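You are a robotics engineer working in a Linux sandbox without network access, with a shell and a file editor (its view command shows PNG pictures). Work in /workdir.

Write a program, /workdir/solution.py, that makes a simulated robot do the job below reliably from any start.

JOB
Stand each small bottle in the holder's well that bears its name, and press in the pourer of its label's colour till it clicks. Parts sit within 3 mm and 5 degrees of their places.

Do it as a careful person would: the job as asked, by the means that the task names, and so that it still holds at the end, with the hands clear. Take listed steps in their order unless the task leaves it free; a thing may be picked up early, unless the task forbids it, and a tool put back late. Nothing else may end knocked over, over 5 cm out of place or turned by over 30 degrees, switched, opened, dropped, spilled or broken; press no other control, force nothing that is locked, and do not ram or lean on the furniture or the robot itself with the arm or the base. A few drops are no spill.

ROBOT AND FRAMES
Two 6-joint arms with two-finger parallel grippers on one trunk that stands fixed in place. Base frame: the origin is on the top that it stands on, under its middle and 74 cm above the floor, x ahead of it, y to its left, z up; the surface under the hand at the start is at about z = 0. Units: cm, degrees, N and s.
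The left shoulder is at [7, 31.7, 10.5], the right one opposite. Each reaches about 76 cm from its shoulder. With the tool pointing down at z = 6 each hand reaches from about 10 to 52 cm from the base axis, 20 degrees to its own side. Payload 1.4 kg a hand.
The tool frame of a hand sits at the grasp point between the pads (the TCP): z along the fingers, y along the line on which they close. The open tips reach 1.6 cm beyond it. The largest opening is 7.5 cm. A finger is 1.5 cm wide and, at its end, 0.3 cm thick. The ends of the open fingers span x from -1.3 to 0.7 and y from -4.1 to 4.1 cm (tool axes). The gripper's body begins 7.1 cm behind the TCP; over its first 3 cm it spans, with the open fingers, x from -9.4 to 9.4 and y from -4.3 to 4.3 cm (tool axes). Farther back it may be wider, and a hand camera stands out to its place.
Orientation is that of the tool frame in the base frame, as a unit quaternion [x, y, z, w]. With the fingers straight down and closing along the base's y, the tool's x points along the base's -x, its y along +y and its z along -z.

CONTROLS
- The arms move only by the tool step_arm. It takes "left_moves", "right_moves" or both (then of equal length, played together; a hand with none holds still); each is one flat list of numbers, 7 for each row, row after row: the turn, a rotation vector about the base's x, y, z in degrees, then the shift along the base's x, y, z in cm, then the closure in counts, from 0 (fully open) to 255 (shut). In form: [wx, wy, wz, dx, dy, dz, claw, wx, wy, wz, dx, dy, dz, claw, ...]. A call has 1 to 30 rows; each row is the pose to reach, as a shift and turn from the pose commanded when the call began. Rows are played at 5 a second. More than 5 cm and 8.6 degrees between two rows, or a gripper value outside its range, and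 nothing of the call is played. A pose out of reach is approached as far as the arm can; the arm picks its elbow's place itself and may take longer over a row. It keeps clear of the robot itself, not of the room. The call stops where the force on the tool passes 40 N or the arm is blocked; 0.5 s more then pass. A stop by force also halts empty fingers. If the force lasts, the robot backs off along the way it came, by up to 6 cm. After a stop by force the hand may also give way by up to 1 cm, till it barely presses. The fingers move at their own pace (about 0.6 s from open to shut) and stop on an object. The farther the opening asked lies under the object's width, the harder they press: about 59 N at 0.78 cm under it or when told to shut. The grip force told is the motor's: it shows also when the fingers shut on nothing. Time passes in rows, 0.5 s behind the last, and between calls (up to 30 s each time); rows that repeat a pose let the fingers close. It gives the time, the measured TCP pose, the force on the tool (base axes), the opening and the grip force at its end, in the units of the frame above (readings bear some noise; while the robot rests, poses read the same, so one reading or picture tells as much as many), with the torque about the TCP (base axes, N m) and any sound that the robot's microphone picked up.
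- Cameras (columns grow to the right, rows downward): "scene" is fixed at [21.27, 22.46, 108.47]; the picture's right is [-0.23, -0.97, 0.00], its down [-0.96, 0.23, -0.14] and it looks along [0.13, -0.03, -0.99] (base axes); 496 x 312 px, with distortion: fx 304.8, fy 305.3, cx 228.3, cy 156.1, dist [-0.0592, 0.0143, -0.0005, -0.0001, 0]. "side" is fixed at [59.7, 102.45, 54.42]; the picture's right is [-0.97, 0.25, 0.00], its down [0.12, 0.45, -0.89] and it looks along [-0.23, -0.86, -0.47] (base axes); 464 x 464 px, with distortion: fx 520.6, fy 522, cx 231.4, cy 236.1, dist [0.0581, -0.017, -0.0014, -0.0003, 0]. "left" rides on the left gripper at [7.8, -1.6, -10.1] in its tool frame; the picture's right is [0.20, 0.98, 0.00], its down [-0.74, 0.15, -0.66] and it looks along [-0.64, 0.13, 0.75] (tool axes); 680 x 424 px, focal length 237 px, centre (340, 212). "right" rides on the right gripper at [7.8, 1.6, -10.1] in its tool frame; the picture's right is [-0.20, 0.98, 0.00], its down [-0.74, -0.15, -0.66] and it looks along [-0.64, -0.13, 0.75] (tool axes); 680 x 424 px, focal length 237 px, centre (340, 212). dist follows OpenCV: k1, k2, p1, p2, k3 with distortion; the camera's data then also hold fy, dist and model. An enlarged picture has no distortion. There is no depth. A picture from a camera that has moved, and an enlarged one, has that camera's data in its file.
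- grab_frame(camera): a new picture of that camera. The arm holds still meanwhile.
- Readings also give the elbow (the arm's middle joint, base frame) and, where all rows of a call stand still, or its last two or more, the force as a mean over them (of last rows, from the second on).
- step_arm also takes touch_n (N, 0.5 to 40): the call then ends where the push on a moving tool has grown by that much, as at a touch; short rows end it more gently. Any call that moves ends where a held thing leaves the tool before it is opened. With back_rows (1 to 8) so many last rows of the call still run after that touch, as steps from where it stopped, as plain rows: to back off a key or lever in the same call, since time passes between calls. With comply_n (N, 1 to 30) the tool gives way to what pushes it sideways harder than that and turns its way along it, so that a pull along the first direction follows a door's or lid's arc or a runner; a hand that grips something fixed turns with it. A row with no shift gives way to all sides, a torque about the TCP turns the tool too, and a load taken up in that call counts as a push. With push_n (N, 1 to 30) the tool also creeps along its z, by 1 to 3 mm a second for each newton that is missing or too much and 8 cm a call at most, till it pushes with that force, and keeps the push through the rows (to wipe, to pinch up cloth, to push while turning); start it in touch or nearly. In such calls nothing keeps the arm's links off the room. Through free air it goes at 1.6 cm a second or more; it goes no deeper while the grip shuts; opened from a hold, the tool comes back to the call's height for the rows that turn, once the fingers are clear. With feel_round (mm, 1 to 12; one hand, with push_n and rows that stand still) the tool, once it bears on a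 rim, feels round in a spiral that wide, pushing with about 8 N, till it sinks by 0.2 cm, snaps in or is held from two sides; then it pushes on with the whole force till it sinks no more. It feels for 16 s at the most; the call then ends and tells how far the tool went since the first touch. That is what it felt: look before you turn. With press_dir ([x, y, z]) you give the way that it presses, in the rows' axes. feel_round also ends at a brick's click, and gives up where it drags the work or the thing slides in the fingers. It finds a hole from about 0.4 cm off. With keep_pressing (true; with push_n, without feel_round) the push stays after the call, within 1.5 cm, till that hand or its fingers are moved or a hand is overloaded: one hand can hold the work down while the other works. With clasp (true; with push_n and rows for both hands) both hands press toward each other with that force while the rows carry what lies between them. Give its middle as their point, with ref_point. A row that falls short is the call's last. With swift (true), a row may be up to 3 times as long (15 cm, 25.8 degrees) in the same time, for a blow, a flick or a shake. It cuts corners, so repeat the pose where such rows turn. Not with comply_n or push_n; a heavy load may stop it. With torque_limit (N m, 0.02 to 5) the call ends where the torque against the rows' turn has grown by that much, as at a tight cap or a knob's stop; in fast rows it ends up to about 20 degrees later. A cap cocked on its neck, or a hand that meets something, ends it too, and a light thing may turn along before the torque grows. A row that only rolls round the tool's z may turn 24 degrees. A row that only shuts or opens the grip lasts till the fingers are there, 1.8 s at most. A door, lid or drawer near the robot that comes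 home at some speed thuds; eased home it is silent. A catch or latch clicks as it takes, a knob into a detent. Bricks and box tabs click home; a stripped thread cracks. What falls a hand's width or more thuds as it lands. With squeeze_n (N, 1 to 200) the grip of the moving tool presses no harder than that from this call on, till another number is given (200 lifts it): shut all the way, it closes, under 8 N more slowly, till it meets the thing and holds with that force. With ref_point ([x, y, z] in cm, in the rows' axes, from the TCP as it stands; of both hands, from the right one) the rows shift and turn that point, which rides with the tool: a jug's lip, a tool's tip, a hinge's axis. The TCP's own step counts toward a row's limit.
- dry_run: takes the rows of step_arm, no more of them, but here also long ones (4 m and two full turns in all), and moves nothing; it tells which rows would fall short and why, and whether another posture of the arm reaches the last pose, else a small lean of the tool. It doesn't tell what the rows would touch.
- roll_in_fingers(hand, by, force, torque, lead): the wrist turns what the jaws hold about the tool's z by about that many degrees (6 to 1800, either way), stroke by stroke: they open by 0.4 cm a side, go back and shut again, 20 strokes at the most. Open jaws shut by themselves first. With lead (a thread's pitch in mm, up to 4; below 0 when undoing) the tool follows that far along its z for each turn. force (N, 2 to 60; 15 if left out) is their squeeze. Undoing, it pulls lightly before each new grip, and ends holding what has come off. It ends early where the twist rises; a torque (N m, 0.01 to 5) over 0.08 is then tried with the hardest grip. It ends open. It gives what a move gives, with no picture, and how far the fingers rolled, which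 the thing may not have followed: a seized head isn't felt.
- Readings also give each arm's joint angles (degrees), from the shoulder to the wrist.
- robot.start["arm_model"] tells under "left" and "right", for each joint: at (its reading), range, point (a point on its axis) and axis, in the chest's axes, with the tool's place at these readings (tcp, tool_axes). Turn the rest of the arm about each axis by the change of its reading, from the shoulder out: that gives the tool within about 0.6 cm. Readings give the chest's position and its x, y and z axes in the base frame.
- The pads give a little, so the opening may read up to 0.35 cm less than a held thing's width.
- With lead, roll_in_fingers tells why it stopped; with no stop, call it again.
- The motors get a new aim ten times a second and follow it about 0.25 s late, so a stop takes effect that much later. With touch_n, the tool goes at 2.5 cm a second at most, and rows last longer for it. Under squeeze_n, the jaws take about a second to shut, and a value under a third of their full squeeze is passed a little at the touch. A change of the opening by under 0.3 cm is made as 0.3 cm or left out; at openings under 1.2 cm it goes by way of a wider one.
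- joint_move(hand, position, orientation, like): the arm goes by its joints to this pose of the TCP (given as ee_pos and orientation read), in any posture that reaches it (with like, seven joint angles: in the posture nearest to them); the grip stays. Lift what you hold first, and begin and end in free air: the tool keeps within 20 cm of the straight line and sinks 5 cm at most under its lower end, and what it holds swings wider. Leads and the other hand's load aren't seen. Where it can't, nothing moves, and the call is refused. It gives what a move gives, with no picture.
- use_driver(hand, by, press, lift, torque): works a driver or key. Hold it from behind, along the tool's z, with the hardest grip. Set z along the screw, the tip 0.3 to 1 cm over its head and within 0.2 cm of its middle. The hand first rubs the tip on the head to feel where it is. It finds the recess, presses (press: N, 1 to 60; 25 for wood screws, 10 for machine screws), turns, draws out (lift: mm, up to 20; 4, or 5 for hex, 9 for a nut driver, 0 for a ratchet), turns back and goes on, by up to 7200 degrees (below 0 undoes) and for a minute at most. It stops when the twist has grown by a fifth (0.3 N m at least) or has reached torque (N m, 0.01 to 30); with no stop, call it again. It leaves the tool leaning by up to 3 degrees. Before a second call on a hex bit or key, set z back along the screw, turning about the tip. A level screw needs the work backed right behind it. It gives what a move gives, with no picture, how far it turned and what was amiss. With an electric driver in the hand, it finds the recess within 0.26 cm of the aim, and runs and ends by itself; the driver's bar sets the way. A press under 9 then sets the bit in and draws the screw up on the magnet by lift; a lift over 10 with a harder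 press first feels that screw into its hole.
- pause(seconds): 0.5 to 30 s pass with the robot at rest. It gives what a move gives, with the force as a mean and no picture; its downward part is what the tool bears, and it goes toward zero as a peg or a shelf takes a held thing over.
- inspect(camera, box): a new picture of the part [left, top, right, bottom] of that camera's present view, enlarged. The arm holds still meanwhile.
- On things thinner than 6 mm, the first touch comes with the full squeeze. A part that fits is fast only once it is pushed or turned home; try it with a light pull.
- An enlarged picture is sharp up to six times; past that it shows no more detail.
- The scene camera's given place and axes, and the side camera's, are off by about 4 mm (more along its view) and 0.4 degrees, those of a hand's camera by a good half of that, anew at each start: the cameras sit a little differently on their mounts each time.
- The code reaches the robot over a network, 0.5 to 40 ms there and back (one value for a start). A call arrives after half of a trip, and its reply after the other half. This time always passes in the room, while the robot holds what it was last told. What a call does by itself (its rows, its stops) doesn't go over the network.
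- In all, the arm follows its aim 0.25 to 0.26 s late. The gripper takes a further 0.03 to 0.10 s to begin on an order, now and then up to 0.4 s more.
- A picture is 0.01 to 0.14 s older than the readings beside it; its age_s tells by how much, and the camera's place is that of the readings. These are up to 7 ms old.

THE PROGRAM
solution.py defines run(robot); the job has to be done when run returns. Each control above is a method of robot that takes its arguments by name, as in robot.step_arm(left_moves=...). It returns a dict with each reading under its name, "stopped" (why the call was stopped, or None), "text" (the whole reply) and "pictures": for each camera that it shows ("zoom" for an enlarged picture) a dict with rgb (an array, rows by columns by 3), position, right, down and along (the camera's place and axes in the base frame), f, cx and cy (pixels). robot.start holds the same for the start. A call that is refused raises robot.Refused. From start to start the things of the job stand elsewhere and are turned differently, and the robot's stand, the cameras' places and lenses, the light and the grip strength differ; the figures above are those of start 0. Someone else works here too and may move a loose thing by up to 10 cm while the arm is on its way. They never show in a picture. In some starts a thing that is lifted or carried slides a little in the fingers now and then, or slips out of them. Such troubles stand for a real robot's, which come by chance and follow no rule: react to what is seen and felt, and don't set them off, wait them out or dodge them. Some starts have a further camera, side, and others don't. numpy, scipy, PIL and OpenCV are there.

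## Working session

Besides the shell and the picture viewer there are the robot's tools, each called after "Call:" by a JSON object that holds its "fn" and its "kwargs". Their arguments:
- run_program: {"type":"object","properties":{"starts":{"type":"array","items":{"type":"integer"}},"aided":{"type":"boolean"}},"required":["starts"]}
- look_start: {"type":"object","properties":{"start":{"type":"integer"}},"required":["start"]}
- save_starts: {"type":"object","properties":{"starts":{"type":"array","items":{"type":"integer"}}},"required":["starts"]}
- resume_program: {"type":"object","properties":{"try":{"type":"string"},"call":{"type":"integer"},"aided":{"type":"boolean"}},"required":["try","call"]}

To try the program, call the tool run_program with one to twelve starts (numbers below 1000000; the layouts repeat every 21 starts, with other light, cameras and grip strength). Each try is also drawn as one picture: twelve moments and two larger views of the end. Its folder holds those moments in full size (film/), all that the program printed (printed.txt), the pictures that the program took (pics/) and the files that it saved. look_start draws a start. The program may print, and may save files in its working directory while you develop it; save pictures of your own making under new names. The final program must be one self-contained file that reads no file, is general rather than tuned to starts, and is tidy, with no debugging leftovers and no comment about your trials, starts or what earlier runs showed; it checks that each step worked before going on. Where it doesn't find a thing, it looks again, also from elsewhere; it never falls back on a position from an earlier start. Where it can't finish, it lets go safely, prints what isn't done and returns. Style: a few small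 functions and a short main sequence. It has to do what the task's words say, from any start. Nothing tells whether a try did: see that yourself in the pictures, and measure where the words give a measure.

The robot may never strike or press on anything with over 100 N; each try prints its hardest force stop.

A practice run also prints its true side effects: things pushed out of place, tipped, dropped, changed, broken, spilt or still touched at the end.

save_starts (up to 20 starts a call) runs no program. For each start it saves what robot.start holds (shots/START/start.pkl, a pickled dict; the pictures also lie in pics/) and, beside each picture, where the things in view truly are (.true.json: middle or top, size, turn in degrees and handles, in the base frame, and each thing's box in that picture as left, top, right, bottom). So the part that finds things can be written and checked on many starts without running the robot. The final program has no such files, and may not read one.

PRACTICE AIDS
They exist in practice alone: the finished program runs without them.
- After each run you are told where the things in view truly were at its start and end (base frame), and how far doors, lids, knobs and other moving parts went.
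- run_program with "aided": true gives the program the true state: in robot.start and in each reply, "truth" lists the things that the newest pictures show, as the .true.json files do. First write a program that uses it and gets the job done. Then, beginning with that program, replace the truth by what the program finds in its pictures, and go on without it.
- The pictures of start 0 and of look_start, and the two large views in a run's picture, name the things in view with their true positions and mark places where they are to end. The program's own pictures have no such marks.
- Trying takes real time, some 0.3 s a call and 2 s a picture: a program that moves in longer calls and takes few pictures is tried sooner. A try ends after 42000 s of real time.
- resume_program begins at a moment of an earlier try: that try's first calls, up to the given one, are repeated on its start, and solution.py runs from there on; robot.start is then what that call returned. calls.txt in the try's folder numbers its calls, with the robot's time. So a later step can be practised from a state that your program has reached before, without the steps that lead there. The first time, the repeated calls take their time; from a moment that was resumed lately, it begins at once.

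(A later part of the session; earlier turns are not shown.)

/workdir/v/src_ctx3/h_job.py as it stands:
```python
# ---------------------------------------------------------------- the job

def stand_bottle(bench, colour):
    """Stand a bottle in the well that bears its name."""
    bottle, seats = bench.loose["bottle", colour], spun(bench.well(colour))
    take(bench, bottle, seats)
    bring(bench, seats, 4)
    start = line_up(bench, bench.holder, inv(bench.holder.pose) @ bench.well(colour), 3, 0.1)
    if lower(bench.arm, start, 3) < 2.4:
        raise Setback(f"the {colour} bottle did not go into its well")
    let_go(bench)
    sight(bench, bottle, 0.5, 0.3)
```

```bash
cd /workdir; cat src/f_bench.py
```

```text
TOUR = ((40, 22, 24, -80), (30, 22, 24, 0), (0, 22, 24, -40), (-30, 22, 24, 0),  # turn, reach, lean and roll
        (-60, 34, 15, 105), (-50, 22, 24, 105), (-20, 22, 24, 80), (10, 28, 24, 80))


class Bench:
    """The arm that does the work, and what is known of the things round it."""

    def __init__(self, robot):
        self.robot, self.overview = robot, View(robot.start["pictures"]["scene"])
        self.holder = find_holder([self.overview])
        arms = [Arm(robot, hand) for hand in ("left", "right")]
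        self.arm, idle = sorted(arms, key=lambda arm: norm(arm.base[:2, 3] - self.holder.pose[:2, 3]))
        self.fixed = [Thing("pole", pose()), Thing("arm", pose([*idle.base[:2, 3], 0], idle.q[0] * UP))]
        self.scene_error, self.loose = 0, {}

    def around(self, *but):
        """All that is in the way."""
        return [t for t in (TABLE, *self.fixed, *self.loose.values()) if t not in but and t is not self.arm.load]

    def well(self, colour):
        """The pose of a bottle that stands in the well with its name."""
        return self.holder.pose @ pose((WELLS[COLOURS.index(colour)], 0, WELL_FLOOR))

    def full_wells(self):
        """The bottles that are yet to stand in the wells, as they will."""
        return [Thing("bottle", self.well(c), c) for c in COLOURS if not self.placed(self.loose.get(("bottle", c)))]

    def in_well(self, thing, colours=COLOURS):
        return any(norm((thing.middle() - self.well(colour)[:3, 3])[:2]) < WELL_RADIUS for colour in colours)

    def placed(self, thing):
        """Whether a bottle stands in its well, or a pourer's cork is in its bottle."""
        if thing is None or thing is self.arm.load or thing.kind == "block":
            return False
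        home = self.well(thing.colour) @ (SEAT if thing.kind == "pourer" else pose())
        x, y, z = (thing.pose - home)[:3, 3]
        return np.hypot(x, y) < 1 and abs(z) < 1.7 and tilt(thing.pose) < 25

    def clicked(self, pourer):
        return any(norm((spot - self.well(pourer.colour)[:3, 3])[:2]) < 4 for spot in self.arm.clicks)

    def from_above(self, point, radius):
        view = View(self.robot.inspect(camera="scene", box=box_round(self.overview, point, radius))["pictures"]["zoom"])
        view.pose = raised(view.pose, -self.scene_error)
        return view

    def prepare(self):
        """Swing the arm aside, find the holder and the leaflet, and learn the arm's errors."""
        arm, here = self.arm, self.arm.tool()[:3, 3]
        arm.glide(arm.tool(lookout(arm, heading_of(arm, here), norm((here - arm.base[:3, 3])[:2]), lean=28)), 3)
        for aside in (-70, 45, -100):
            travel(arm, lookout(arm, heading_of(arm, self.holder.pose[:3, 3]) + arm.side * aside), [CROWD, *self.fixed])
            whole = [View(self.robot.grab_frame(camera="scene")["pictures"]["scene"])]
            self.holder = holder = find_holder(whole)
            views = [self.from_above(apply(holder.pose, (x, -1, 3)), 9) for x in (-8, 8)]
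            locate(views, holder, (2, 2, 1, 0.01, 0.01, 4), 1.5, 0.3)
            labels = locate(views, holder, (2, 2, 1, 0.01, 0.01, 4), 0.3, 0.12)[:, ::3].max(0)
            if (labels > 0.4).sum() >= 3:
                self.scene_error, holder.pose[2, 3] = holder.pose[2, 3], 0
                self.fixed += [holder, find_leaflet(whole, holder)]
                return calibrate(arm, holder, [CROWD, *self.around()])
        raise Setback("the holder with its four names was not found")

    def tour(self, shift):
        """Views of the whole work area: from the hand all round, and from above while the arm is aside."""
        arm, things, views = self.arm, [CROWD, *self.around()], []
        heading = heading_of(arm, self.holder.pose[:3, 3]) + shift
        for turn, reach, lean, roll in TOUR:
            goals = np.array([lookout(arm, heading + arm.side * share * turn, reach + more, 24, lean, arm.side * roll)
                              for share in (1, 0.8, 0.6) for more in (0, -5, 5)])
            free = arm.clearance(goals, things, FULL_OPENING) > 2
            if free.any():
                travel(arm, goals[free.argmax()], things)
                views += hand_views(arm)
                look(arm, views[-1:], {self.holder: None}, (0.2, 0.4), 0.8, 0.25)
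                arm.drift = np.eye(4)
            if turn in (40, -60):
                opposite = pose([*arm.base[:2, 3], 0], (heading - 31 * arm.side * np.sign(turn)) * UP)
                views += [self.from_above(apply(opposite, (r, 0, 0)), 19) for r in (22, 48)]
        return views

    def survey(self, doubted=None):
        """Find all things anew that are not known to be in place; look again from elsewhere while one is missing."""
        views, places = [], GRID[norm(GRID - self.arm.base[:3, 3], axis=-1) < 80]
        kept = {key: thing for key, thing in self.loose.items() if thing is not doubted and self.placed(thing)}
        for shift in (0, 18, -18):
            views += self.tour(shift)
            self.loose = {}
            for kind, colour in [("block", None), *itertools.product(("bottle", "pourer"), COLOURS)]:
                thing, sureness = kept.get((kind, colour)), np.inf
                if not thing:
                    thing, sureness = SPOTTERS[kind](views, colour, places, self.around(TABLE))
                if sureness > 1:
                    self.loose[kind, colour] = thing
            if len(self.loose) == 9:
                break
```

```bash
cd /workdir; cat src/g_moves.py src/h_job.py
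```

```text
# ---------------------------------------------------------------- taking and setting down

BACK = {"bottle": 8, "pourer": 6}  # how far the hand stands off before and after a hold
WEIGHT = {"bottle": 3, "pourer": 0.2}
PLAY = {"bottle": 0.1, "pourer": 0.08}  # how well a thing is lined up with its place
MARGINS = {"bottle": (1.05,), "pourer": (1.1, 0.6, 0.3)}  # between an open finger and the thing

# A way to hold a thing: a round part's pose in the thing's frame and in the tool's, its width, and a cost.
Grip = namedtuple("Grip", "part held width cost")


def pourer_grips(part, depth, width, cost, rolls=(0, 180)):
    """At a roll of 0 the camera is on the cork's side."""
    return [Grip(part, pose(depth * UP) @ inv(leaning((0, 0, 0), 0, lean, roll)), width, cost + abs(lean - 70) / 40)
            for roll in rolls for lean in (70, 30, 40, 50, 60, 80, 90, 100, 110, 120, 130)]


BOTTLE_GRIPS = [Grip(pose(height * UP), inv(leaning((0, 0, 0), 0, lean)), width, cost + abs(lean - 28) / 40)
                for height, width, cost in ((6.6, 5.4, 0), (11, 2.5, 2)) for lean in (28, 12, 20, 36, 44, 52, 60, 68)]
CORK_IN_SIGHT = pourer_grips(pose(COLLAR * UP), 0.6, 3, 0, [0]) + pourer_grips(pose(COLLAR * UP), 1.1, 3, 1, [0])
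POURER_GRIPS = (CORK_IN_SIGHT + pourer_grips(pose(COLLAR * UP), 0.6, 3, 0, [180])
                + pourer_grips(pose(COLLAR * UP), 1.1, 3, 1, [180]) + pourer_grips(pose(0.9 * UP), 1.0, 1.5, 2)
                + pourer_grips(pose((0.25, 0, 5.2), (0, 16, 0)), 0.9, 0.7, 4)
                + pourer_grips(pose((0.8, 0, 6.6), (0, 28, 0)), 1.0, 0.6, 4.5)
                + pourer_grips(pose((0.8, 0, 6.6), (0, 28, 0)), 1.3, 0.6, 9))
ASTRIDE = [Grip(pose(6.1 * UP), pose((0, aside, 0)) @ inv(leaning((0, 0, 0), 0, lean, roll)), 1.2 + 2 * abs(aside),
                abs(lean - 10) / 5 + 4 * abs(aside))  # the tips are 1 cm over the collar
           for aside in (0, -0.55, 0.55) for lean in (4, 10, 16, 22, 28, 36) for roll in range(-90, 91, 30)]
Grasp = namedtuple("Grasp", "cost grip tool opening", defaults=(np.inf, None, None, None))


def spun(T, angles=range(0, 360, 10)):
    """Poses of a round thing turned about its axis; at 0 its x points as far down as it can."""
    y = unit(np.cross(T[:3, 2], [0.02, 0, -1]))
    return pose(T[:3, 3], np.c_[np.cross(y, T[:3, 2]), y, T[:3, 2]]) @ np.array([pose(turn=a * UP) for a in angles])


def appraise(arm, tools, kind, opening, things):
    """A cost for each tool pose at which the hand is to take or leave a thing; infinite where it cannot."""
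    ways = [tools @ pose(-back * UP) for back in (0, 1, 3, BACK[kind])] + [raised(tools, 2), raised(tools, 4)]
    qs = np.array([arm.solve(way) for way in ways])
    costs, able = np.full(len(tools), np.inf), (slack(qs) > -2).all(0) & (np.abs(qs - qs[0]).max((0, 2)) < 50)
    able[able] = arm.clearance(qs[0, able], [TABLE], opening) > 0.15
    if able.any():
        qs = qs[:, able]
        room = arm.clearance(qs.reshape(-1, 6), things, opening).reshape(len(ways), -1).min(0)
        strain = (2 * ramp(slack(qs[0]), 12, 0) + 4 * ramp(slack(qs).min(0), 6, -2)
                  + (qs[0, :, 4] / 50) ** 2 + (qs[0, :, 5] / 120) ** 2)
        costs[able] = np.where(room > -0.25, 1.5 * ramp(room, 2, 0) + 8 * ramp(room, 0.5, -0.25) + strain, np.inf)
    return costs


def choose_grasp(arm, thing, grips, others, destinations=None, inertia=0):
    """The best way to take a thing so that it can be left at one of the destinations.

    inertia is the cost of turning the hand away from where it stands.
    """
    best, margins = Grasp(), MARGINS[thing.kind]
    for grip in sorted(grips, key=lambda grip: grip.cost):
        if grip.cost >= best.cost:
            break
        tools = spun(thing.pose @ grip.part) @ inv(grip.held)
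        tools = tools[arm.clearance(arm.solve(tools), [thing], grip.width + 2 * margins[-1]) > 0.05]
        if not len(tools):
            continue
        costs = np.array([appraise(arm, tools, thing.kind, grip.width + 2 * m, others) + 0.5 / m for m in margins])
        costs += inertia * (np.degrees(Rotation.from_matrix((inv(arm.tool()) @ tools)[:, :3, :3]).magnitude()) > 15)
        margin, tool = np.unravel_index(costs.argmin(), costs.shape)
        cost, held = grip.cost + costs.min(), inv(tools[tool]) @ thing.pose
        if cost < best.cost and destinations is not None:
            cost += appraise(arm, destinations @ inv(held), thing.kind, grip.width + 2, others).min()
        if cost < best.cost and all(arm.admits(tools[tool] @ pose(-back * UP)) for back in (0, BACK[thing.kind])):
            best = Grasp(cost, grip, tools[tool], grip.width + 2 * margins[margin])
    return best


def rest_on(holder, pourer, view):
    """A picture tells depth poorly: shift a pourer along the view, and tip it, till it is out of the wood."""
    points, radii = np.r_[SPOUT, [0.6 * UP]], np.r_[SPOUT_RADII[:, 0], 0.7]
    ray = unit(view.pose[:3, 3] - pourer.middle())

    def changed(x):
        return moved(pourer, np.r_[0.3 * x[0] * ray, 4 * np.cross(ray, x[1:])])

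    def misses(x):
        return np.r_[x, 20 * np.minimum(distance(holder, apply(changed(x), points)) - radii, 0)]

    pourer.pose = changed(least_squares(misses, np.zeros(4)).x)


def refine(bench, thing, spread):
    """Correct a thing's pose, its neighbours' and the hand's by a look; gives the views and its outlines' shares."""
    spreads = {bench.holder: None}
    for other in bench.loose.values():
        if distance(other, thing.middle()) < 6:
            spreads[other] = (0.1, 0.1, 0.03, 0.1, 0.1, 0.1) if bench.placed(other) else (0.3, 0.3, 0.03, 0.1, 0.1, 2)
    if thing.kind == "bottle":
        spreads[thing] = (spread, spread, 0.03, 0.5, 0.5, 0.1)
    elif bench.placed(thing):
        spreads[thing] = (0.1, 0.1, 0.4, 3, 3, 0.1)
    elif thing.middle()[2] < 2:
        spreads[thing] = (spread, spread, 0.03, 0.5, 0.5, 10 * spread)
    else:
        spreads[thing] = (spread, spread, spread, 3, 3, 0.1 + tilt(thing.pose) / 10)
    views = hand_views(bench.arm, (thing.middle(), spread + (6.5 if thing.kind == "bottle" else 4.5)))
    return views, look(bench.arm, views, spreads, (0.25, 0.4), 1.5 * spread)[0][thing].max(0)


def sight(bench, thing, spread):
    """Look at a thing from close by, and seek it round about if it does not fit; gives the views."""
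    placed = bench.placed(thing)
    views, shares = refine(bench, thing, spread)
    if not placed and shares[:2 if thing.kind == "pourer" else 1].min() < 0.35:
        places = GRID[norm((GRID - thing.middle())[..., :2], axis=-1) < (12 if shares[0] < 0.35 else 2)]
        rival, sureness = SPOTTERS[thing.kind](views, thing.colour, places, bench.around(thing, TABLE))
        if sureness > 0.3 and (shares[0] < 0.35 or np.diff(pourer_match(views, thing.colour,
                                                                        np.array([thing.pose, rival.pose]))) > 0.5):
            thing.pose, thing.votes = rival.pose, 0
            views, shares = refine(bench, thing, 0.5)
    if shares[0] < 0.35:
        raise Setback(f"the {thing} is not where it was")
    if thing.kind == "pourer":
        rest_on(bench.holder, thing, views[0])
    return views


def reach_for(bench, thing, grips, destinations=None):
    """Put the open fingers round a thing, looking at it again on the way; gives the grip."""
    arm, stand_off = bench.arm, pose(-BACK[thing.kind] * UP)
    for attempt in range(5):
        _, grip, tool, opening = choose_grasp(arm, thing, grips, bench.around(thing, TABLE), destinations, attempt)
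        if not grip:
            raise NoWay(f"there is no way to reach the {thing}")
        arm.grip(opening)
        miss = gap(arm.tool(), tool @ stand_off)
        if attempt and norm(miss[:3]) < 3 and norm(miss[3:]) < 16:
            break
        travel(arm, arm.solve(tool @ stand_off), bench.around())
        views = sight(bench, thing, 0.7)
        if thing.kind == "pourer":
            turn_spout(views, thing)
    else:
        raise Setback(f"the hand found no good stand at the {thing}")
    arm.glide(tool @ pose(-2.5 * UP), 1.2)
    arm.settle(tool @ pose(-2.5 * UP), 0.25, 2)
    sight(bench, thing, 0.3)
    planned, tool = tool, aligned(tool @ grip.held, thing.pose @ grip.part) @ inv(grip.held)
    if norm(gap(planned, tool) * [1, 1, 1, 0.1, 0.1, 0.1]) > 1.3:
        raise Setback(f"the {thing} has moved")
    tight = opening - grip.width < 2
    for back in (2.5, 1.7, 0.9, 0) if tight else (2.5, 0):
        arm.settle(tool @ pose(-back * UP), 0.1 if tight else 0.2, 4)
    return grip


def take(bench, thing, grips, destinations):
    """Grip a thing and lift it."""
    arm = bench.arm
    grip = reach_for(bench, thing, grips, destinations)
    arm.grip(0)
    if arm.opening < 0.2 or abs(arm.opening - grip.width) > 0.6:
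        raise Setback(f"the fingers missed the {thing}")
    thing.pose = inv(arm.tool()) @ thing.pose
    thing.pose[1, 3] -= (thing.pose @ grip.part)[1, 3]
    arm.load, arm.burden = thing, WEIGHT[thing.kind]
    arm.glide(raised(arm.tool(), 4), 1)


def bring(bench, destinations, height):
    """Bring the load to hover over the best of the destinations, and give that one."""
    arm, load = bench.arm, bench.arm.load
    costs = appraise(arm, raised(destinations, 0.4) @ inv(load.pose), load.kind, arm.opening + 2, bench.around(TABLE))
    costs += 5 * destinations[:, 2, 3] + norm((destinations - arm.held())[:, :2, 3], axis=1) / 40
    if not np.isfinite(costs.min()):
        raise Setback(f"the {load} cannot be brought to its place as it is held")
    goal = raised(destinations[costs.argmin()], height) @ inv(load.pose)
    if load.kind == "bottle":
        carry(arm, goal, bench.around())
    else:
        travel(arm, arm.solve(goal), bench.around())
    return destinations[costs.argmin()]


def watch(bench, host, reach):
    """See how the load lies in the fingers, and where it is to go in."""
    arm, load = bench.arm, bench.arm.load
    spreads = {bench.holder: None, load: (0.3, 0.05, 0.3, 1, 1.5, 1)}
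    if host:
        spreads.setdefault(host, (0.05, 0.05, 0.02, 0.2, 0.2, 0.01))
    views = hand_views(arm, (apply(arm.held(), 5 * UP), 7) if load.kind == "bottle" else (apply(arm.held(), -UP), 5.5))
    shares = look(arm, views, spreads, (0.3, 0.5), reach)[0]
    if min(shares[thing].max() for thing in (load, host or load)) < 0.3:
        raise Setback(f"the {load} or its place is not seen")


def line_up(bench, host, hover, within):
    """Hold the load at a pose in the host's frame, as the camera shows it; gives that pose in the base frame."""
    arm = bench.arm
    for attempt in range(6):
        watch(bench, host, 0.4 if attempt else 1.0)
        goal = aligned(arm.held(), host.pose @ hover)
        miss = gap(arm.held(), goal)
        if attempt and norm(miss * [1, 1, 0.3, 0.04, 0.04, 0]) < within * (1 + attempt / 4):
            break
        if norm(miss[:3]) > 0.7:
            arm.glide(goal @ inv(arm.load.pose), 1)
        arm.settle(goal, 0.7 * within, 4)
    return goal


def lower(arm, start, depth, forces=()):
    """Lower the load from the pose start till it bears on something, and urge it on; gives how far it went."""
    for down in np.arange(0.4, depth + 1.3, 0.4):
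        arm.settle(raised(start, -down), 0, 1, 0)
        gone = (start - arm.held())[2, 3]
        if gone > depth or down - gone > 0.6:
            break
    for force in forces:
        if gone < depth - 0.3:
            arm.bear(arm.solve(raised(start, -gone - 0.1) @ inv(arm.load.pose)), force)
            gone = (start - arm.held())[2, 3]
    return gone


def feed(bench, host, home, depth, enough):
    """Lower the load by depth into its home in the host, or till only enough is left, and let go of it.

    The camera is least sure along its view, so that is where the hand feels for the opening.
    """
    arm, load = bench.arm, bench.arm.load
    along = unit(apply(inv(host.pose) @ arm.tool(), arm.lens[:3, 3]) - home[:3, 3]) * [-1, -1, 0]
    for offset in (-0.05, 0.25, -0.35, 0.5, -0.6):
        start = line_up(bench, host, pose(depth * UP + offset * unit(along)) @ home, PLAY[load.kind])
        if lower(arm, start, depth - 0.1, (3, 5, 6, 6)) > depth - enough:
            arm.bear(arm.q, 0)
            watch(bench, host, 0.6)
            x, y, z = (arm.held() - host.pose @ home)[:3, 3]
            if np.hypot(x, y) < 0.9 and z < enough:
                return let_go(bench, raised(host.pose @ home, z if load.kind == "pourer" else 0))
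        arm.burden = WEIGHT[load.kind]
        arm.glide(raised(start, 0.3) @ inv(load.pose), 0.5)
    raise Setback(f"the {load} did not go in")


def let_go(bench, place):
    """Open the fingers, draw the hand back and see that the load stays at its place."""
    arm, load = bench.arm, bench.arm.load
    arm.bear(arm.q, 0)
    load.pose, arm.load = aligned(arm.held(), place), None
    arm.grip(min(arm.opening + 2.2, FULL_OPENING))
    arm.glide(arm.tool() @ pose(-BACK[load.kind] * UP))
    sight(bench, load, 0.5)


def free_places(bench, thing):
    """Poses in which a thing can be left on the table and be taken again with ease."""
    arm, others = bench.arm, bench.around(thing, TABLE) + bench.full_wells()
    rest, grip = (pose(), BOTTLE_GRIPS[0]) if thing.kind == "bottle" else (LYING, CORK_IN_SIGHT[0])
    spots = apply(bench.holder.pose, cuboid(range(-39, 40, 3), range(-21, 16, 3), [0]))
    ahead = unit((spots - arm.base[:3, 3])[:, :2]) @ unit((bench.holder.pose - arm.base)[:2, 3])
    spots = spots[(ahead > 0.35) & (norm(spots, axis=1) > 19) & (norm((spots - arm.base[:3, 3])[:, :2], axis=1) > 20)]
    room = np.min([distance(other, spots + UP) for other in others], 0)
    poses = np.array([pose(spot, (heading_of(arm, spot) + yaw) * UP) @ rest for spot in spots for yaw in (-85, 0, 85)])
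    costs = appraise(arm, poses @ grip.part @ inv(grip.held), thing.kind, grip.width + 2.2, others).reshape(-1, 3)
    costs += np.where(room > 4.5, 5 * ramp(room, 10, 4) + norm(spots - thing.pose[:3, 3], axis=1) / 40, np.inf)[:, None]
    best = [3 * spot + way for way in range(3) for spot in np.argsort(costs[:, way])[:6] if costs[spot, way] < np.inf]
    if not best:
        raise NoWay("there is no free place on the table")
    return np.concatenate([spun(T, range(0, 360, 15)) for T in poses[best]])


# ---------------------------------------------------------------- the job

def set_aside(bench, thing):
    """Leave a thing at a free place on the table."""
    arm, places = bench.arm, free_places(bench, thing)
    if not arm.load:
        take(bench, thing, BOTTLE_GRIPS if thing.kind == "bottle" else POURER_GRIPS, places)
    place = bring(bench, np.concatenate([raised(places, drop) for drop in (0, 0.8, 1.6)]), 3)
    watch(bench, None, 1.0)
    start = aligned(arm.held(), raised(place, 1))
    arm.glide(start @ inv(thing.pose), 1)
    lower(arm, start, 0.8)
    thing.votes = 0
    let_go(bench, raised(place, places[0, 2, 3] - place[2, 3]))


def stand(bench, bottle):
    """Stand a bottle in the well that bears its name."""
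    well = bench.well(bottle.colour)
    take(bench, bottle, BOTTLE_GRIPS, spun(well))
    bring(bench, spun(well), 4)
    feed(bench, bench.holder, inv(bench.holder.pose) @ well, HOLDER_TOP - WELL_FLOOR + 0.6, 0.7)


def insert(bench, pourer):
    """Put a pourer's cork into its bottle."""
    bottle = bench.loose["bottle", pourer.colour]
    bottle.pose = bench.well(bottle.colour)
    take(bench, pourer, CORK_IN_SIGHT, spun(bottle.pose @ SEAT))
    bring(bench, spun(bottle.pose @ SEAT), CORK + 2)
    feed(bench, bottle, SEAT, CORK + 0.4, 1.2)


def press(bench, pourer):
    """Press on a pourer's collar, on both sides of its spout, a little harder each time till it clicks."""
    arm, seat = bench.arm, bench.loose["bottle", pourer.colour].pose @ SEAT
    grip = reach_for(bench, pourer, ASTRIDE)
    arm.grip(grip.width + 0.2)
    touch = pose(apply(seat, 5.1 * UP), arm.tool()[:3, :3]) @ pose(-grip.held[:3, 3])
    arm.glide(touch, 0.5)
    q = arm.solve(raised(touch, -0.2))
    for force in range(6, 43, 4):
        arm.bear(q, force)
        if bench.clicked(pourer):
            break
    arm.bear(q, 0)
    pourer.pose = aligned(pourer.pose, seat)
    arm.glide(raised(touch, 1))
    arm.grip(grip.width + 2.2)
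    arm.glide(arm.tool() @ pose(-5 * UP))
    if not bench.clicked(pourer):
        raise Setback(f"the {pourer} did not click")
    sight(bench, pourer, 0.4)
    pourer.pose = aligned(pourer.pose, seat)


def awkward(bench, pourer):
    """Whether a pourer is in a well, or is much better set aside than taken straight to its bottle."""
    arm, others, seats = bench.arm, bench.around(pourer, TABLE), spun(bench.well(pourer.colour) @ SEAT)
    if bench.in_well(pourer):
        return True
    straight = choose_grasp(arm, pourer, CORK_IN_SIGHT, others + bench.full_wells(), seats).cost
    return straight > 5 and straight >= choose_grasp(arm, pourer, POURER_GRIPS, others).cost + 4


def open_steps(bench):
    """The steps that are worth trying now, the most fitting first."""
    parts = [thing for thing in bench.loose.values() if thing.kind != "block"]
    astray = [thing for thing in parts if not bench.placed(thing)]
    for thing in astray:
        if awkward(bench, thing) if thing.kind == "pourer" else bench.in_well(thing):
            yield set_aside, thing
    for thing in parts:
        if thing not in astray:
            if thing.kind == "pourer" and not bench.clicked(thing):
                yield press, thing
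            continue
        if thing.kind == "bottle" and not any(bench.in_well(other, [thing.colour]) for other in astray):
            yield stand, thing
        if thing.kind == "pourer" and bench.placed(bench.loose.get(("bottle", thing.colour))):
            yield insert, thing
        for other in sorted(astray, key=lambda other: distance(other, thing.middle()))[1:]:
            if distance(other, thing.middle()) < 8:
                yield set_aside, other


def back_out(bench):
    """Leave what is still held at a free place, or at least on what is under it, and draw the open hand back."""
    arm = bench.arm
    if arm.load and arm.opening > 0.2 and "left the tool" not in str(arm.reply["stopped"]):
        with suppress(Setback):
            arm.glide(raised(arm.tool(), 2.5), 1)
        for _ in range(2):
            with suppress(Setback):
                if arm.load:
                    return set_aside(bench, arm.load)
        with suppress(Setback):
            if arm.load and arm.opening > 0.2:
                lower(arm, arm.held(), 20)
    if arm.load:
        arm.load.pose, arm.load = arm.held(), None
    with suppress(Setback):
        arm.bear(arm.q, 0)
        arm.grip(min(arm.opening + 3.5, FULL_OPENING))
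        for _ in range(2):
            arm.glide(arm.tool() @ pose(-3 * UP))


def recover(bench, doubted):
    """After a setback: get the hand empty and clear, and look at everything anew."""
    for _ in range(3):
        back_out(bench)
        with suppress(Setback):
            return bench.survey(doubted)
    raise Setback("the hand cannot get clear to look round")


def advance(bench, tries):
    """Do the first open step that can be done; tells whether there was one."""
    for step, thing in open_steps(bench):
        if tries[step, str(thing)] < 5:
            try:
                step(bench, thing)
            except NoWay:
                continue
            except Setback as setback:
                print(f"Setback: {setback}.")
                recover(bench, thing)
            tries[step, str(thing)] += 1
            return True
    return False


def work(bench):
    tries = Counter()
    while advance(bench, tries):
        pass
    travel(bench.arm, lookout(bench.arm, heading_of(bench.arm, bench.holder.pose[:3, 3])), bench.around())


def report(bench):
    for colour in COLOURS:
        bottle, pourer = (bench.loose.get((kind, colour)) for kind in ("bottle", "pourer"))
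        if not bench.placed(bottle):
            print(f"Not done: the {colour} bottle is not in its well.")
        if not (bench.placed(pourer) and bench.clicked(pourer)):
            print(f"Not done: the {colour} pourer has not clicked into its bottle.")


def run(robot):
    bench = Bench(robot)
    try:
        bench.prepare()
        bench.survey()
        work(bench)
    except Setback as setback:
        print(f"Stopped: {setback}.")
    report(bench)
```

```bash
cd /workdir; cat tools/build.sh; cat exp/dev.py; cat exp/trace.py; cat tools/sum.sh tools/seg.sh; tools/build.sh exp/dev.py exp/trace.py; python3 -m py_compile solution.py; df -h /workdir | tail -1
```

```text
#!/bin/bash
# build.sh [extra files...]  -> solution.py
cd /workdir; cat src/*.py "$@" > solution.py; python3 -m py_compile solution.py && wc -l solution.py
# ---- dev helpers
import time, pickle, os
np.set_printoptions(precision=2,suppress=True,linewidth=170)
NAMES=dict(zip(('spiced','peach','basil','cacao'),COLOURS))
COUNT=[0]
def overlay(view,things,arm=None,k=1):
    im=cv2.resize((view.rgb[...,::-1]**.75*255).astype(np.uint8),None,fx=k,fy=k)
    for t in things:
        T=arm.tool()@t.pose if arm is not None and t is arm.load else t.pose
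        for X,_,form,_ in outlines(t):
            L=apply(inv(view.pose)@T,X)
            if L[:,2].min()<1: continue
            h=view.pixels(L);A,B,_=borders(L,h,form);h=(h+.5)*k-.5
            for a,b in zip(h[A],h[B]):
                if np.abs(a).max()<5000 and np.abs(b).max()<5000:
                    for u in np.arange(0,1,6/max(norm(b-a),6)): cv2.circle(im,tuple(np.rint(a+u*(b-a)).astype(int)),0,(0,255,255),-1)
    return im
def dump(tag,views,things,arm=None):
    for i,v in enumerate(views):
        cv2.imwrite(f'd{COUNT[0]:03d}_{tag}_{i}.jpg',overlay(v,things,arm))
    COUNT[0]+=1
def true_things(reply):
    out={}
    for t in reply['truth']:
        n=t['name'].split()
        if n[-1]=='bottle': out['bottle',NAMES[n[0]]]=t
        elif n[-1]=='pourer': out['pourer',n[0]]=t
        else: out[n[-1],None]=t
    return out
def tell(arm,tag):
    r=arm.reply
    extra={k:v for k,v in r.items() if not k.startswith(('left_','right_','chest')) and k not in('text','pictures','truth','t','stopped') and 'allow' not in k}
    print(f'{tag:14s} t={r["t"]} tool',arm.tool()[:3,3],'aim-q',arm.aim-arm.q,'F',arm.force,'open',arm.opening,extra or '')
class Counting:
    def __init__(s,r): s.r=r;s.n=0;s.pics=0;s.truth=None;s.seen=[];s.start=r.start;s.Refused=r.Refused;s.log=[]
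    def __getattr__(s,k):
        f=getattr(s.r,k)
        def g(**kw):
            s.n+=1;s.pics+=k in('grab_frame','inspect');rep=f(**kw)
            if 'truth' in rep: s.truth=rep['truth'];s.seen=list({t['name']:t for t in s.seen+rep['truth']}.values())
            return rep
        return g
def save(bench,tag):
    r=bench.robot;bench.robot=bench.arm.robot=None;o=bench.overview;bench.overview=freeze([o])[0];rep=bench.arm.reply;bench.arm.reply={k:v for k,v in rep.items() if k!='pictures'}
    plain=lambda t:(t.kind,t.pose,t.colour)
    d=dict(arm={k:v for k,v in bench.arm.__dict__.items() if k!='load'},load=bench.arm.load and (bench.arm.load.kind,bench.arm.load.colour),fixed=[plain(t) for t in bench.fixed],loose={k:plain(t) for k,t in bench.loose.items()},
       rest={k:v for k,v in bench.__dict__.items() if k not in('arm','fixed','loose','holder','top')})
    pickle.dump(d,open(f'state{r.n}.pkl','wb'));bench.robot=bench.arm.robot=r;bench.overview=o
    globals().get('log',print)('saved',r.n,tag)
def restore(robot,f):
    d=pickle.load(open(f,'rb')) if isinstance(f,str) else pickle.loads(f);b=Bench.__new__(Bench);b.__dict__.update(d['rest']);b.robot=robot
    v=View.__new__(View);v.__dict__.update(b.overview);v.rgb=v.rgb.astype(np.float32)/255;b.overview=v
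    b.arm=Arm.__new__(Arm);b.arm.__dict__.update(d['arm']);b.arm.robot=robot
    if robot is None: b.arm.admits=lambda tool:True
    b.fixed=[Thing(*t) for t in d['fixed']];b.holder=[t for t in b.fixed if t.kind=='holder'][0];b.loose={k:Thing(*t) for k,t in d['loose'].items()};b.arm.load=d['load'] and b.loose[d['load']]
    return b
def freeze(views):
    return [dict(v.__dict__,rgb=(v.rgb*255+.5).astype(np.uint8),blurred={}) for v in views]
LOG=open('log.txt','w');LOOKS=open('looks.pkl','wb')
def log(*a): print(*a,file=LOG,flush=True)
_look=look
def look(arm,views,spreads,*a,**k):
    import sys;fr=sys._getframe(1);bench=fr.f_locals.get('bench')
    if len(views)>1:
        pickle.dump(dict(id=COUNT[0],by=fr.f_code.co_name,pics=arm.robot.pics,tool=arm.tool(),lens=arm.lens,q=arm.q,opening=arm.opening,views=[{k:v for k,v in w.__dict__.items() if k not in('rgb','blurred')} for w in views],
           things=[(t.kind,t.pose,t.colour,spreads[t],t is arm.load) for t in spreads],args=a,truth=arm.robot.truth),LOOKS);LOOKS.flush()
    d0=arm.tool();p0={t:t.pose for t in spreads};sh,cov=_look(arm,views,spreads,*a,**k)
    log(f' look d{COUNT[0]:03d} hand',gap(d0,arm.tool()),*[f'| {t.kind[0]}{t.colour[0] if t.kind in("bottle","pourer") else ""} {sh[t].max(0)[:3] if t.kind!="holder" else sh[t].sum().round(1)} {gap(p0[t],t.pose) if spreads[t] is not None and spreads[t][3]>.15 else ""}' for t in spreads])
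    if len(views)>1: dump('look',views[-1:],list(spreads),arm)
    else: COUNT[0]+=1
    return sh,cov
_play=Arm.play
def play(arm,aims,**k):
    try: _play(arm,aims,**k)
    finally:
        r=arm.reply;extra={k:v for k,v in r.items() if not k.startswith(('left_','right_','chest')) and k not in('text','pictures','truth','t') and v and 'allow' not in k}
        log(f'{arm.robot.n} t={r["t"]} n{len(aims)} held',arm.held()[:3,3],'aim-q',arm.aim-arm.q,'F',arm.force,'op',arm.opening,extra or '')
Arm.play=play
def traced(f,keep=False):
    def g(*a,**k):
        t=time.time();log('>>',f.__name__,*[x for x in a if isinstance(x,Thing)])
        if keep: save(a[0],f.__name__)
        try: r=f(*a,**k)
        except Setback as e: log('!!',f.__name__,e);raise
        log('<<',f.__name__,f'{time.time()-t:.1f}s',r if np.isscalar(r) else (r.width,r.cost) if isinstance(r,Grip) else '');return r
    g.__name__=f.__name__
    return g
for n_ in ('reach_for','take','bring','line_up','lower','feed','let_go','calibrate'): globals()[n_]=traced(globals()[n_])
for n_ in ('set_aside','stand','insert','press','back_out'): globals()[n_]=traced(globals()[n_],True)
_tour=Bench.tour
def tour(b,shift):
    vs=_tour(b,shift)
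    pickle.dump(dict(id=COUNT[0],by='tour',pics=b.robot.pics,views=[{k:v for k,v in w.__dict__.items() if k not in('rgb','blurred')} for w in vs],fixed=[(t.kind,t.pose,t.colour) for t in b.fixed],base=b.arm.base,truth=b.robot.seen),LOOKS);LOOKS.flush();b.robot.seen=[]
    return vs
Bench.tour=tour
_survey=Bench.survey
def survey(b,*a):
    t=time.time();_survey(b,*a);log(f'== survey {time.time()-t:.0f}s',*[f'| {x} {x.middle().round(1)} {tilt(x.pose):.0f}' for x in b.loose.values()])
Bench.survey=survey
_run=run
def run(robot):
    t=time.time();robot=Counting(robot)
    try:
        if 'STATE' in globals():
            b=restore(robot,STATE);robot.n=RESUME;globals().get('resumed',work)(b)
        else: _run(robot)
    except Exception as e:
        import traceback;log(traceback.format_exc());print('CRASH',repr(e))
    finally: log(f'== end {time.time()-t:.0f}s {robot.n} calls')
#!/bin/bash
# sum.sh run... : one line per step
for d in "$@"; do echo "#### $d"; grep '^>> \(set_aside\|stand\|insert\|press\|back_out\)\|^!! \(set_aside\|stand\|insert\|press\|back_out\)\|^<< lower\|^== \|heard' $d/log.txt | sed 's/^<< lower [0-9.]*s \(.\{4\}\).*/ \1/; s/^== survey \([0-9]*s\).*/ [survey \1]/; s/^[0-9].*heard.: \(.*\)}/ \1/; s/^!! [a-z_]* / !!/; s/ pourer/P/g; s/ bottle/B/g' | cut -c1-110 | tr -d '\n' | sed 's/>>/ |/g'; echo; done
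#!/bin/bash
# seg.sh run 'start pattern' nth lines
n=$(grep -n "^>> $2" $1/log.txt | sed -n "${3:-1}p" | cut -d: -f1)
tail -n +$n $1/log.txt | grep -v '^saved\|^<< [a-z_]* [0-9.]*s $' | head -${4:-60} | sed 's/ aim-q \[[^]]*\]//; s/  */ /g; s/\[ /[/g' | cut -c1-${5:-200}
1529 solution.py
/dev/vda        252G  4.0G   78G   5% /
```

Call:
{"fn": "run_program", "kwargs": {"starts": [45,48,50,52,53], "aided": true}}

```text
start 45: the program ran to its end; ended at 892 s after 713 calls; force stops 0; side effects: none; picture: runs/031_start45/film.png
truly, at the start (base frame, cm): spiced rum bottle middle [8.9, 11.7, 5.9], turned -47.0 degrees; peach syrup bottle middle [28.6, 13.6, 5.9], turned 59.0 degrees; basil syrup bottle middle [33.1, -31.5, 5.9], turned 52.0 degrees; cacao syrup bottle middle [41.0, -0.1, 5.9], turned -60.0 degrees; blue pourer middle [44.8, -12.8, 1.5], turned 3.0 degrees; orange pourer middle [14.6, -6.2, 1.5], turned 110.0 degrees; green pourer middle [47.3, -27.5, 1.5], turned -37.0 degrees; red pourer middle [16.0, -25.0, 1.5], turned 122.0 degrees; pourer block middle [21.7, -15.4, 1.4], turned -46.0 degrees; leaflet middle [56.7, 9.9, 13.3], turned -53.0 degrees
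truly, at the end (base frame, cm): spiced rum bottle middle [23.9, -0.6, 6.9], turned -87.0 degrees; peach syrup bottle middle [29.9, -6.6, 6.9], turned 62.0 degrees; basil syrup bottle middle [35.8, -12.5, 6.9], turned 53.0 degrees; cacao syrup bottle middle [41.9, -18.5, 6.9], turned -63.0 degrees; blue pourer middle [23.9, -0.5, 14.8], turned 87.0 degrees; orange pourer middle [29.9, -6.5, 14.8], turned 101.0 degrees; green pourer middle [35.9, -12.5, 14.8], turned 53.0 degrees; red pourer middle [41.9, -18.5, 14.8], turned 32.0 degrees; pourer block middle [21.7, -15.4, 1.4], turned -46.0 degrees; leaflet middle [56.7, 9.9, 13.3], turned -53.0 degrees

start 48: the program ran to its end; ended at 911 s after 688 calls; force stops 0; side effects: none; picture: runs/031_start48/film.png
truly, at the start (base frame, cm): spiced rum bottle middle [38.4, -3.9, 5.9], turned -27.0 degrees; peach syrup bottle middle [21.1, -31.4, 5.9], turned 154.0 degrees; basil syrup bottle middle [61.9, -34.4, 5.9], turned -52.0 degrees; cacao syrup bottle middle [56.6, -46.0, 5.9], turned -107.0 degrees; blue pourer middle [28.7, -44.0, 1.5], turned 28.0 degrees; orange pourer middle [43.3, -11.8, 1.5], turned 25.0 degrees; green pourer middle [14.7, -16.5, 1.5], turned 14.0 degrees; red pourer middle [29.5, -7.6, 3.1], turned -38.0 degrees; pourer block middle [31.1, -25.5, 1.4], turned -45.0 degrees; leaflet middle [55.4, 9.1, 13.3], turned -51.0 degrees
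truly, at the end (base frame, cm): spiced rum bottle middle [31.0, -7.6, 6.9], turned -15.0 degrees; peach syrup bottle middle [37.0, -13.7, 6.9], turned -177.0 degrees; basil syrup bottle middle [42.9, -19.7, 6.9], turned 10.0 degrees; cacao syrup bottle middle [49.0, -25.7, 6.9], turned -110.0 degrees; blue pourer middle [31.0, -7.6, 14.8], turned 149.0 degrees; orange pourer middle [37.0, -13.6, 14.8], turned 54.0 degrees; green pourer middle [42.9, -19.6, 14.8], turned 108.0 degrees; red pourer middle [48.9, -25.7, 14.8], turned -179.0 degrees; pourer block middle [31.1, -25.5, 1.4], turned -45.0 degrees; leaflet middle [55.4, 9.1, 13.3], turned -51.0 degrees
Setback: the arm was stopped: stopped in row 8 (right hand): the held thing left the tool; the commanded pose is now the measured one.
Setback: a move fell short.

start 50: the program ran to its end; ended at 952 s after 787 calls; force stops 0; side effects: none; picture: runs/031_start50/film.png
truly, at the start (base frame, cm): spiced rum bottle middle [28.6, 9.2, 5.9], turned -154.0 degrees; peach syrup bottle middle [14.0, -7.0, 5.9], turned 62.0 degrees; basil syrup bottle middle [50.7, -20.7, 5.9], turned -147.0 degrees; cacao syrup bottle middle [59.1, -33.0, 5.9], turned -139.0 degrees; blue pourer middle [13.2, -21.7, 1.5], turned -129.0 degrees; orange pourer middle [42.6, -17.0, 1.5], turned -161.0 degrees; green pourer middle [16.2, -40.1, 1.5], turned -139.0 degrees; red pourer middle [31.6, -6.7, 1.5], turned 10.0 degrees; pourer block middle [27.6, -29.0, 1.4], turned -45.0 degrees; leaflet middle [61.8, -4.0, 13.3], turned -56.0 degrees
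truly, at the end (base frame, cm): spiced rum bottle middle [27.4, -11.1, 6.9], turned 175.0 degrees; peach syrup bottle middle [33.3, -17.1, 6.9], turned -19.0 degrees; basil syrup bottle middle [39.3, -23.2, 6.9], turned -157.0 degrees; cacao syrup bottle middle [45.4, -29.2, 6.9], turned -161.0 degrees; blue pourer middle [27.4, -11.1, 14.8], turned 63.0 degrees; orange pourer middle [33.4, -17.1, 14.8], turned 51.0 degrees; green pourer middle [39.4, -23.2, 14.8], turned -7.0 degrees; red pourer middle [45.4, -29.2, 14.8], turned -17.0 degrees; pourer block middle [27.6, -29.0, 1.4], turned -45.0 degrees; leaflet middle [61.8, -4.0, 13.3], turned -56.0 degrees
Setback: the orange pourer or its place is not seen.

start 52: the program ran to its end; ended at 1121 s after 848 calls; force stops 0; side effects: none; picture: runs/031_start52/film.png
truly, at the start (base frame, cm): spiced rum bottle middle [20.4, 13.8, 5.9], turned -57.0 degrees; peach syrup bottle middle [15.6, -20.8, 5.9], turned -127.0 degrees; basil syrup bottle middle [63.1, -20.7, 5.9], turned -149.0 degrees; cacao syrup bottle middle [54.0, -17.4, 5.9], turned -35.0 degrees; blue pourer middle [39.2, -16.1, 5.0], turned 89.0 degrees; orange pourer middle [32.7, 0.5, 1.5], turned -163.0 degrees; green pourer middle [25.8, -13.3, 1.5], turned 38.0 degrees; red pourer middle [43.7, -37.9, 1.5], turned 125.0 degrees; pourer block middle [27.6, -21.9, 1.4], turned -45.0 degrees; leaflet middle [58.5, 7.6, 13.3], turned -47.0 degrees
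truly, at the end (base frame, cm): spiced rum bottle middle [27.4, -4.0, 6.9], turned -76.0 degrees; peach syrup bottle middle [33.5, -10.1, 6.9], turned -138.0 degrees; basil syrup bottle middle [39.4, -16.1, 6.9], turned -100.0 degrees; cacao syrup bottle middle [45.4, -22.1, 6.9], turned -74.0 degrees; blue pourer middle [27.5, -4.0, 14.8], turned 9.0 degrees; orange pourer middle [33.5, -10.1, 14.8], turned 94.0 degrees; green pourer middle [39.4, -16.1, 14.8], turned 73.0 degrees; red pourer middle [45.4, -22.0, 14.8], turned 98.0 degrees; pourer block middle [27.6, -21.9, 1.4], turned -45.0 degrees; leaflet middle [58.5, 7.6, 13.3], turned -47.0 degrees
Setback: the green pourer or its place is not seen.
Setback: the green pourer or its place is not seen.
Setback: the green pourer or its place is not seen.

start 53: the program ran to its end; ended at 924 s after 730 calls; force stops 0; side effects: none; picture: runs/031_start53/film.png
truly, at the start (base frame, cm): spiced rum bottle middle [18.4, 13.6, 5.9], turned -168.0 degrees; peach syrup bottle middle [35.6, 1.8, 5.9], turned 30.0 degrees; basil syrup bottle middle [57.2, -17.8, 5.9], turned -129.0 degrees; cacao syrup bottle middle [59.5, -48.4, 5.9], turned -54.0 degrees; blue pourer middle [46.5, -8.1, 1.5], turned 92.0 degrees; orange pourer middle [36.5, -41.1, 1.5], turned -155.0 degrees; green pourer middle [25.2, -32.0, 1.5], turned 160.0 degrees; red pourer middle [19.2, -8.6, 1.5], turned 5.0 degrees; pourer block middle [31.1, -25.5, 1.4], turned -45.0 degrees; leaflet middle [63.2, 1.3, 13.3], turned -39.0 degrees
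truly, at the end (base frame, cm): spiced rum bottle middle [30.9, -7.6, 6.9], turned 151.0 degrees; peach syrup bottle middle [36.9, -13.7, 6.9], turned -20.0 degrees; basil syrup bottle middle [42.9, -19.6, 6.9], turned -163.0 degrees; cacao syrup bottle middle [49.0, -25.7, 6.9], turned 8.0 degrees; blue pourer middle [30.9, -7.6, 14.8], turned 41.0 degrees; orange pourer middle [37.0, -13.6, 14.8], turned 75.0 degrees; green pourer middle [43.0, -19.6, 14.8], turned 18.0 degrees; red pourer middle [49.0, -25.6, 14.8], turned 35.0 degrees; pourer block middle [31.1, -25.5, 1.4], turned -45.0 degrees; leaflet middle [63.2, 1.3, 13.3], turned -39.0 degrees
Setback: the green pourer or its place is not seen.
```

```bash
cd /workdir; tools/sum.sh runs/031_*; cat runs/031_start45/printed.txt | tail -5
```

```text
#### runs/031_start45
 [survey 42s] | set_aside blueP 0.85 | set_aside orangeP 1.01 | set_aside greenP 1.18 | stand blueB 2.64 | stand orangeB 3.01 | stand greenB 2.94 | stand redB 3.01 | insert blueP 2.15 | set_aside redP 0.55 | press blueP 'snap' | insert orangeP 2.18 | press orangeP 'snap' | insert greenP 2.14 | press greenP 'snap' | insert redP 2.30 | press redP 'snap'== end 812s 713 calls
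#### runs/031_start48
 [survey 36s] | set_aside orangeP !!there is no way to reach the orangeP | set_aside redP 0.93 | set_aside orangeP !!there is no way to reach the orangeP | stand blueB 2.96 | set_aside orangeP 0.81 | stand orangeB 2.90 | stand greenB !!the arm was stopped: stopped in row 8 (right hand): the held thing left the tool; the commanded pose is now | back_out [survey 26s] | stand greenB 2.93 | stand redB 2.91 | insert blueP 2.16 | press blueP 'snap' | insert orangeP 2.15 | press orangeP 'snap' | insert greenP !!a move fell short | back_out [survey 19s] | insert greenP 2.13 | press greenP 'snap' | insert redP 2.13 | press redP 'snap'== end 824s 688 calls
#### runs/031_start50
 [survey 38s] | set_aside blueP 0.81 | set_aside orangeP !!the orangeP or its place is not seen | back_out | set_aside orangeP !!the orangeP or its place is not seen | set_aside orangeP !!the orangeP or its place is not seen 3.66 [survey 28s] | set_aside greenP 1.01 | set_aside redP 0.91 | stand blueB 2.70 | stand orangeB 2.96 | stand greenB 3.05 | stand redB 2.91 | insert blueP 2.16 | press blueP 'snap' | insert orangeP 0.45 0.47 0.39 0.47 2.09 | press orangeP 'snap' | insert greenP 2.19 | press greenP 'snap' | insert redP 2.14 | press redP 'snap'== end 896s 787 calls
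#### runs/031_start52
 [survey 44s] | set_aside blueP 0.87 | set_aside orangeP 0.90 | set_aside greenP 0.89 | stand blueB 3.05 | stand orangeB 2.69 | stand greenB 3.04 | stand redB 3.00 | insert blueP 2.17 | press blueP 'snap' | insert orangeP 2.31 | press orangeP 'snap' | insert greenP 2.16 !!the greenP or its place is not seen | back_out | set_aside greenP 0.81 [survey 21s] | insert greenP 2.34 !!the greenP or its place is not seen | back_out | set_aside greenP 0.82 [survey 19s] | insert greenP 2.30 !!the greenP or its place is not seen | back_out | set_aside greenP 0.87 [survey 22s] | insert greenP 2.27 | press greenP 'snap' | insert redP 2.33 | press redP 'snap'== end 1000s 848 calls
#### runs/031_start53
 [survey 42s] | set_aside blueP 0.78 | set_aside orangeP 0.83 | set_aside redP 0.87 | stand blueB 3.04 | stand orangeB 3.02 | stand greenB 3.00 | stand redB 3.03 | insert blueP 2.07 | press blueP 'snap' | insert orangeP 2.08 | press orangeP 'snap' | insert greenP 2.19 !!the greenP or its place is not seen | back_out | set_aside greenP 0.78 [survey 22s] | insert greenP 0.55 2.19 | press greenP 'snap' | insert redP 2.30 | press redP 'snap'== end 853s 730 calls
```

View /workdir/runs/031_start52/film.png

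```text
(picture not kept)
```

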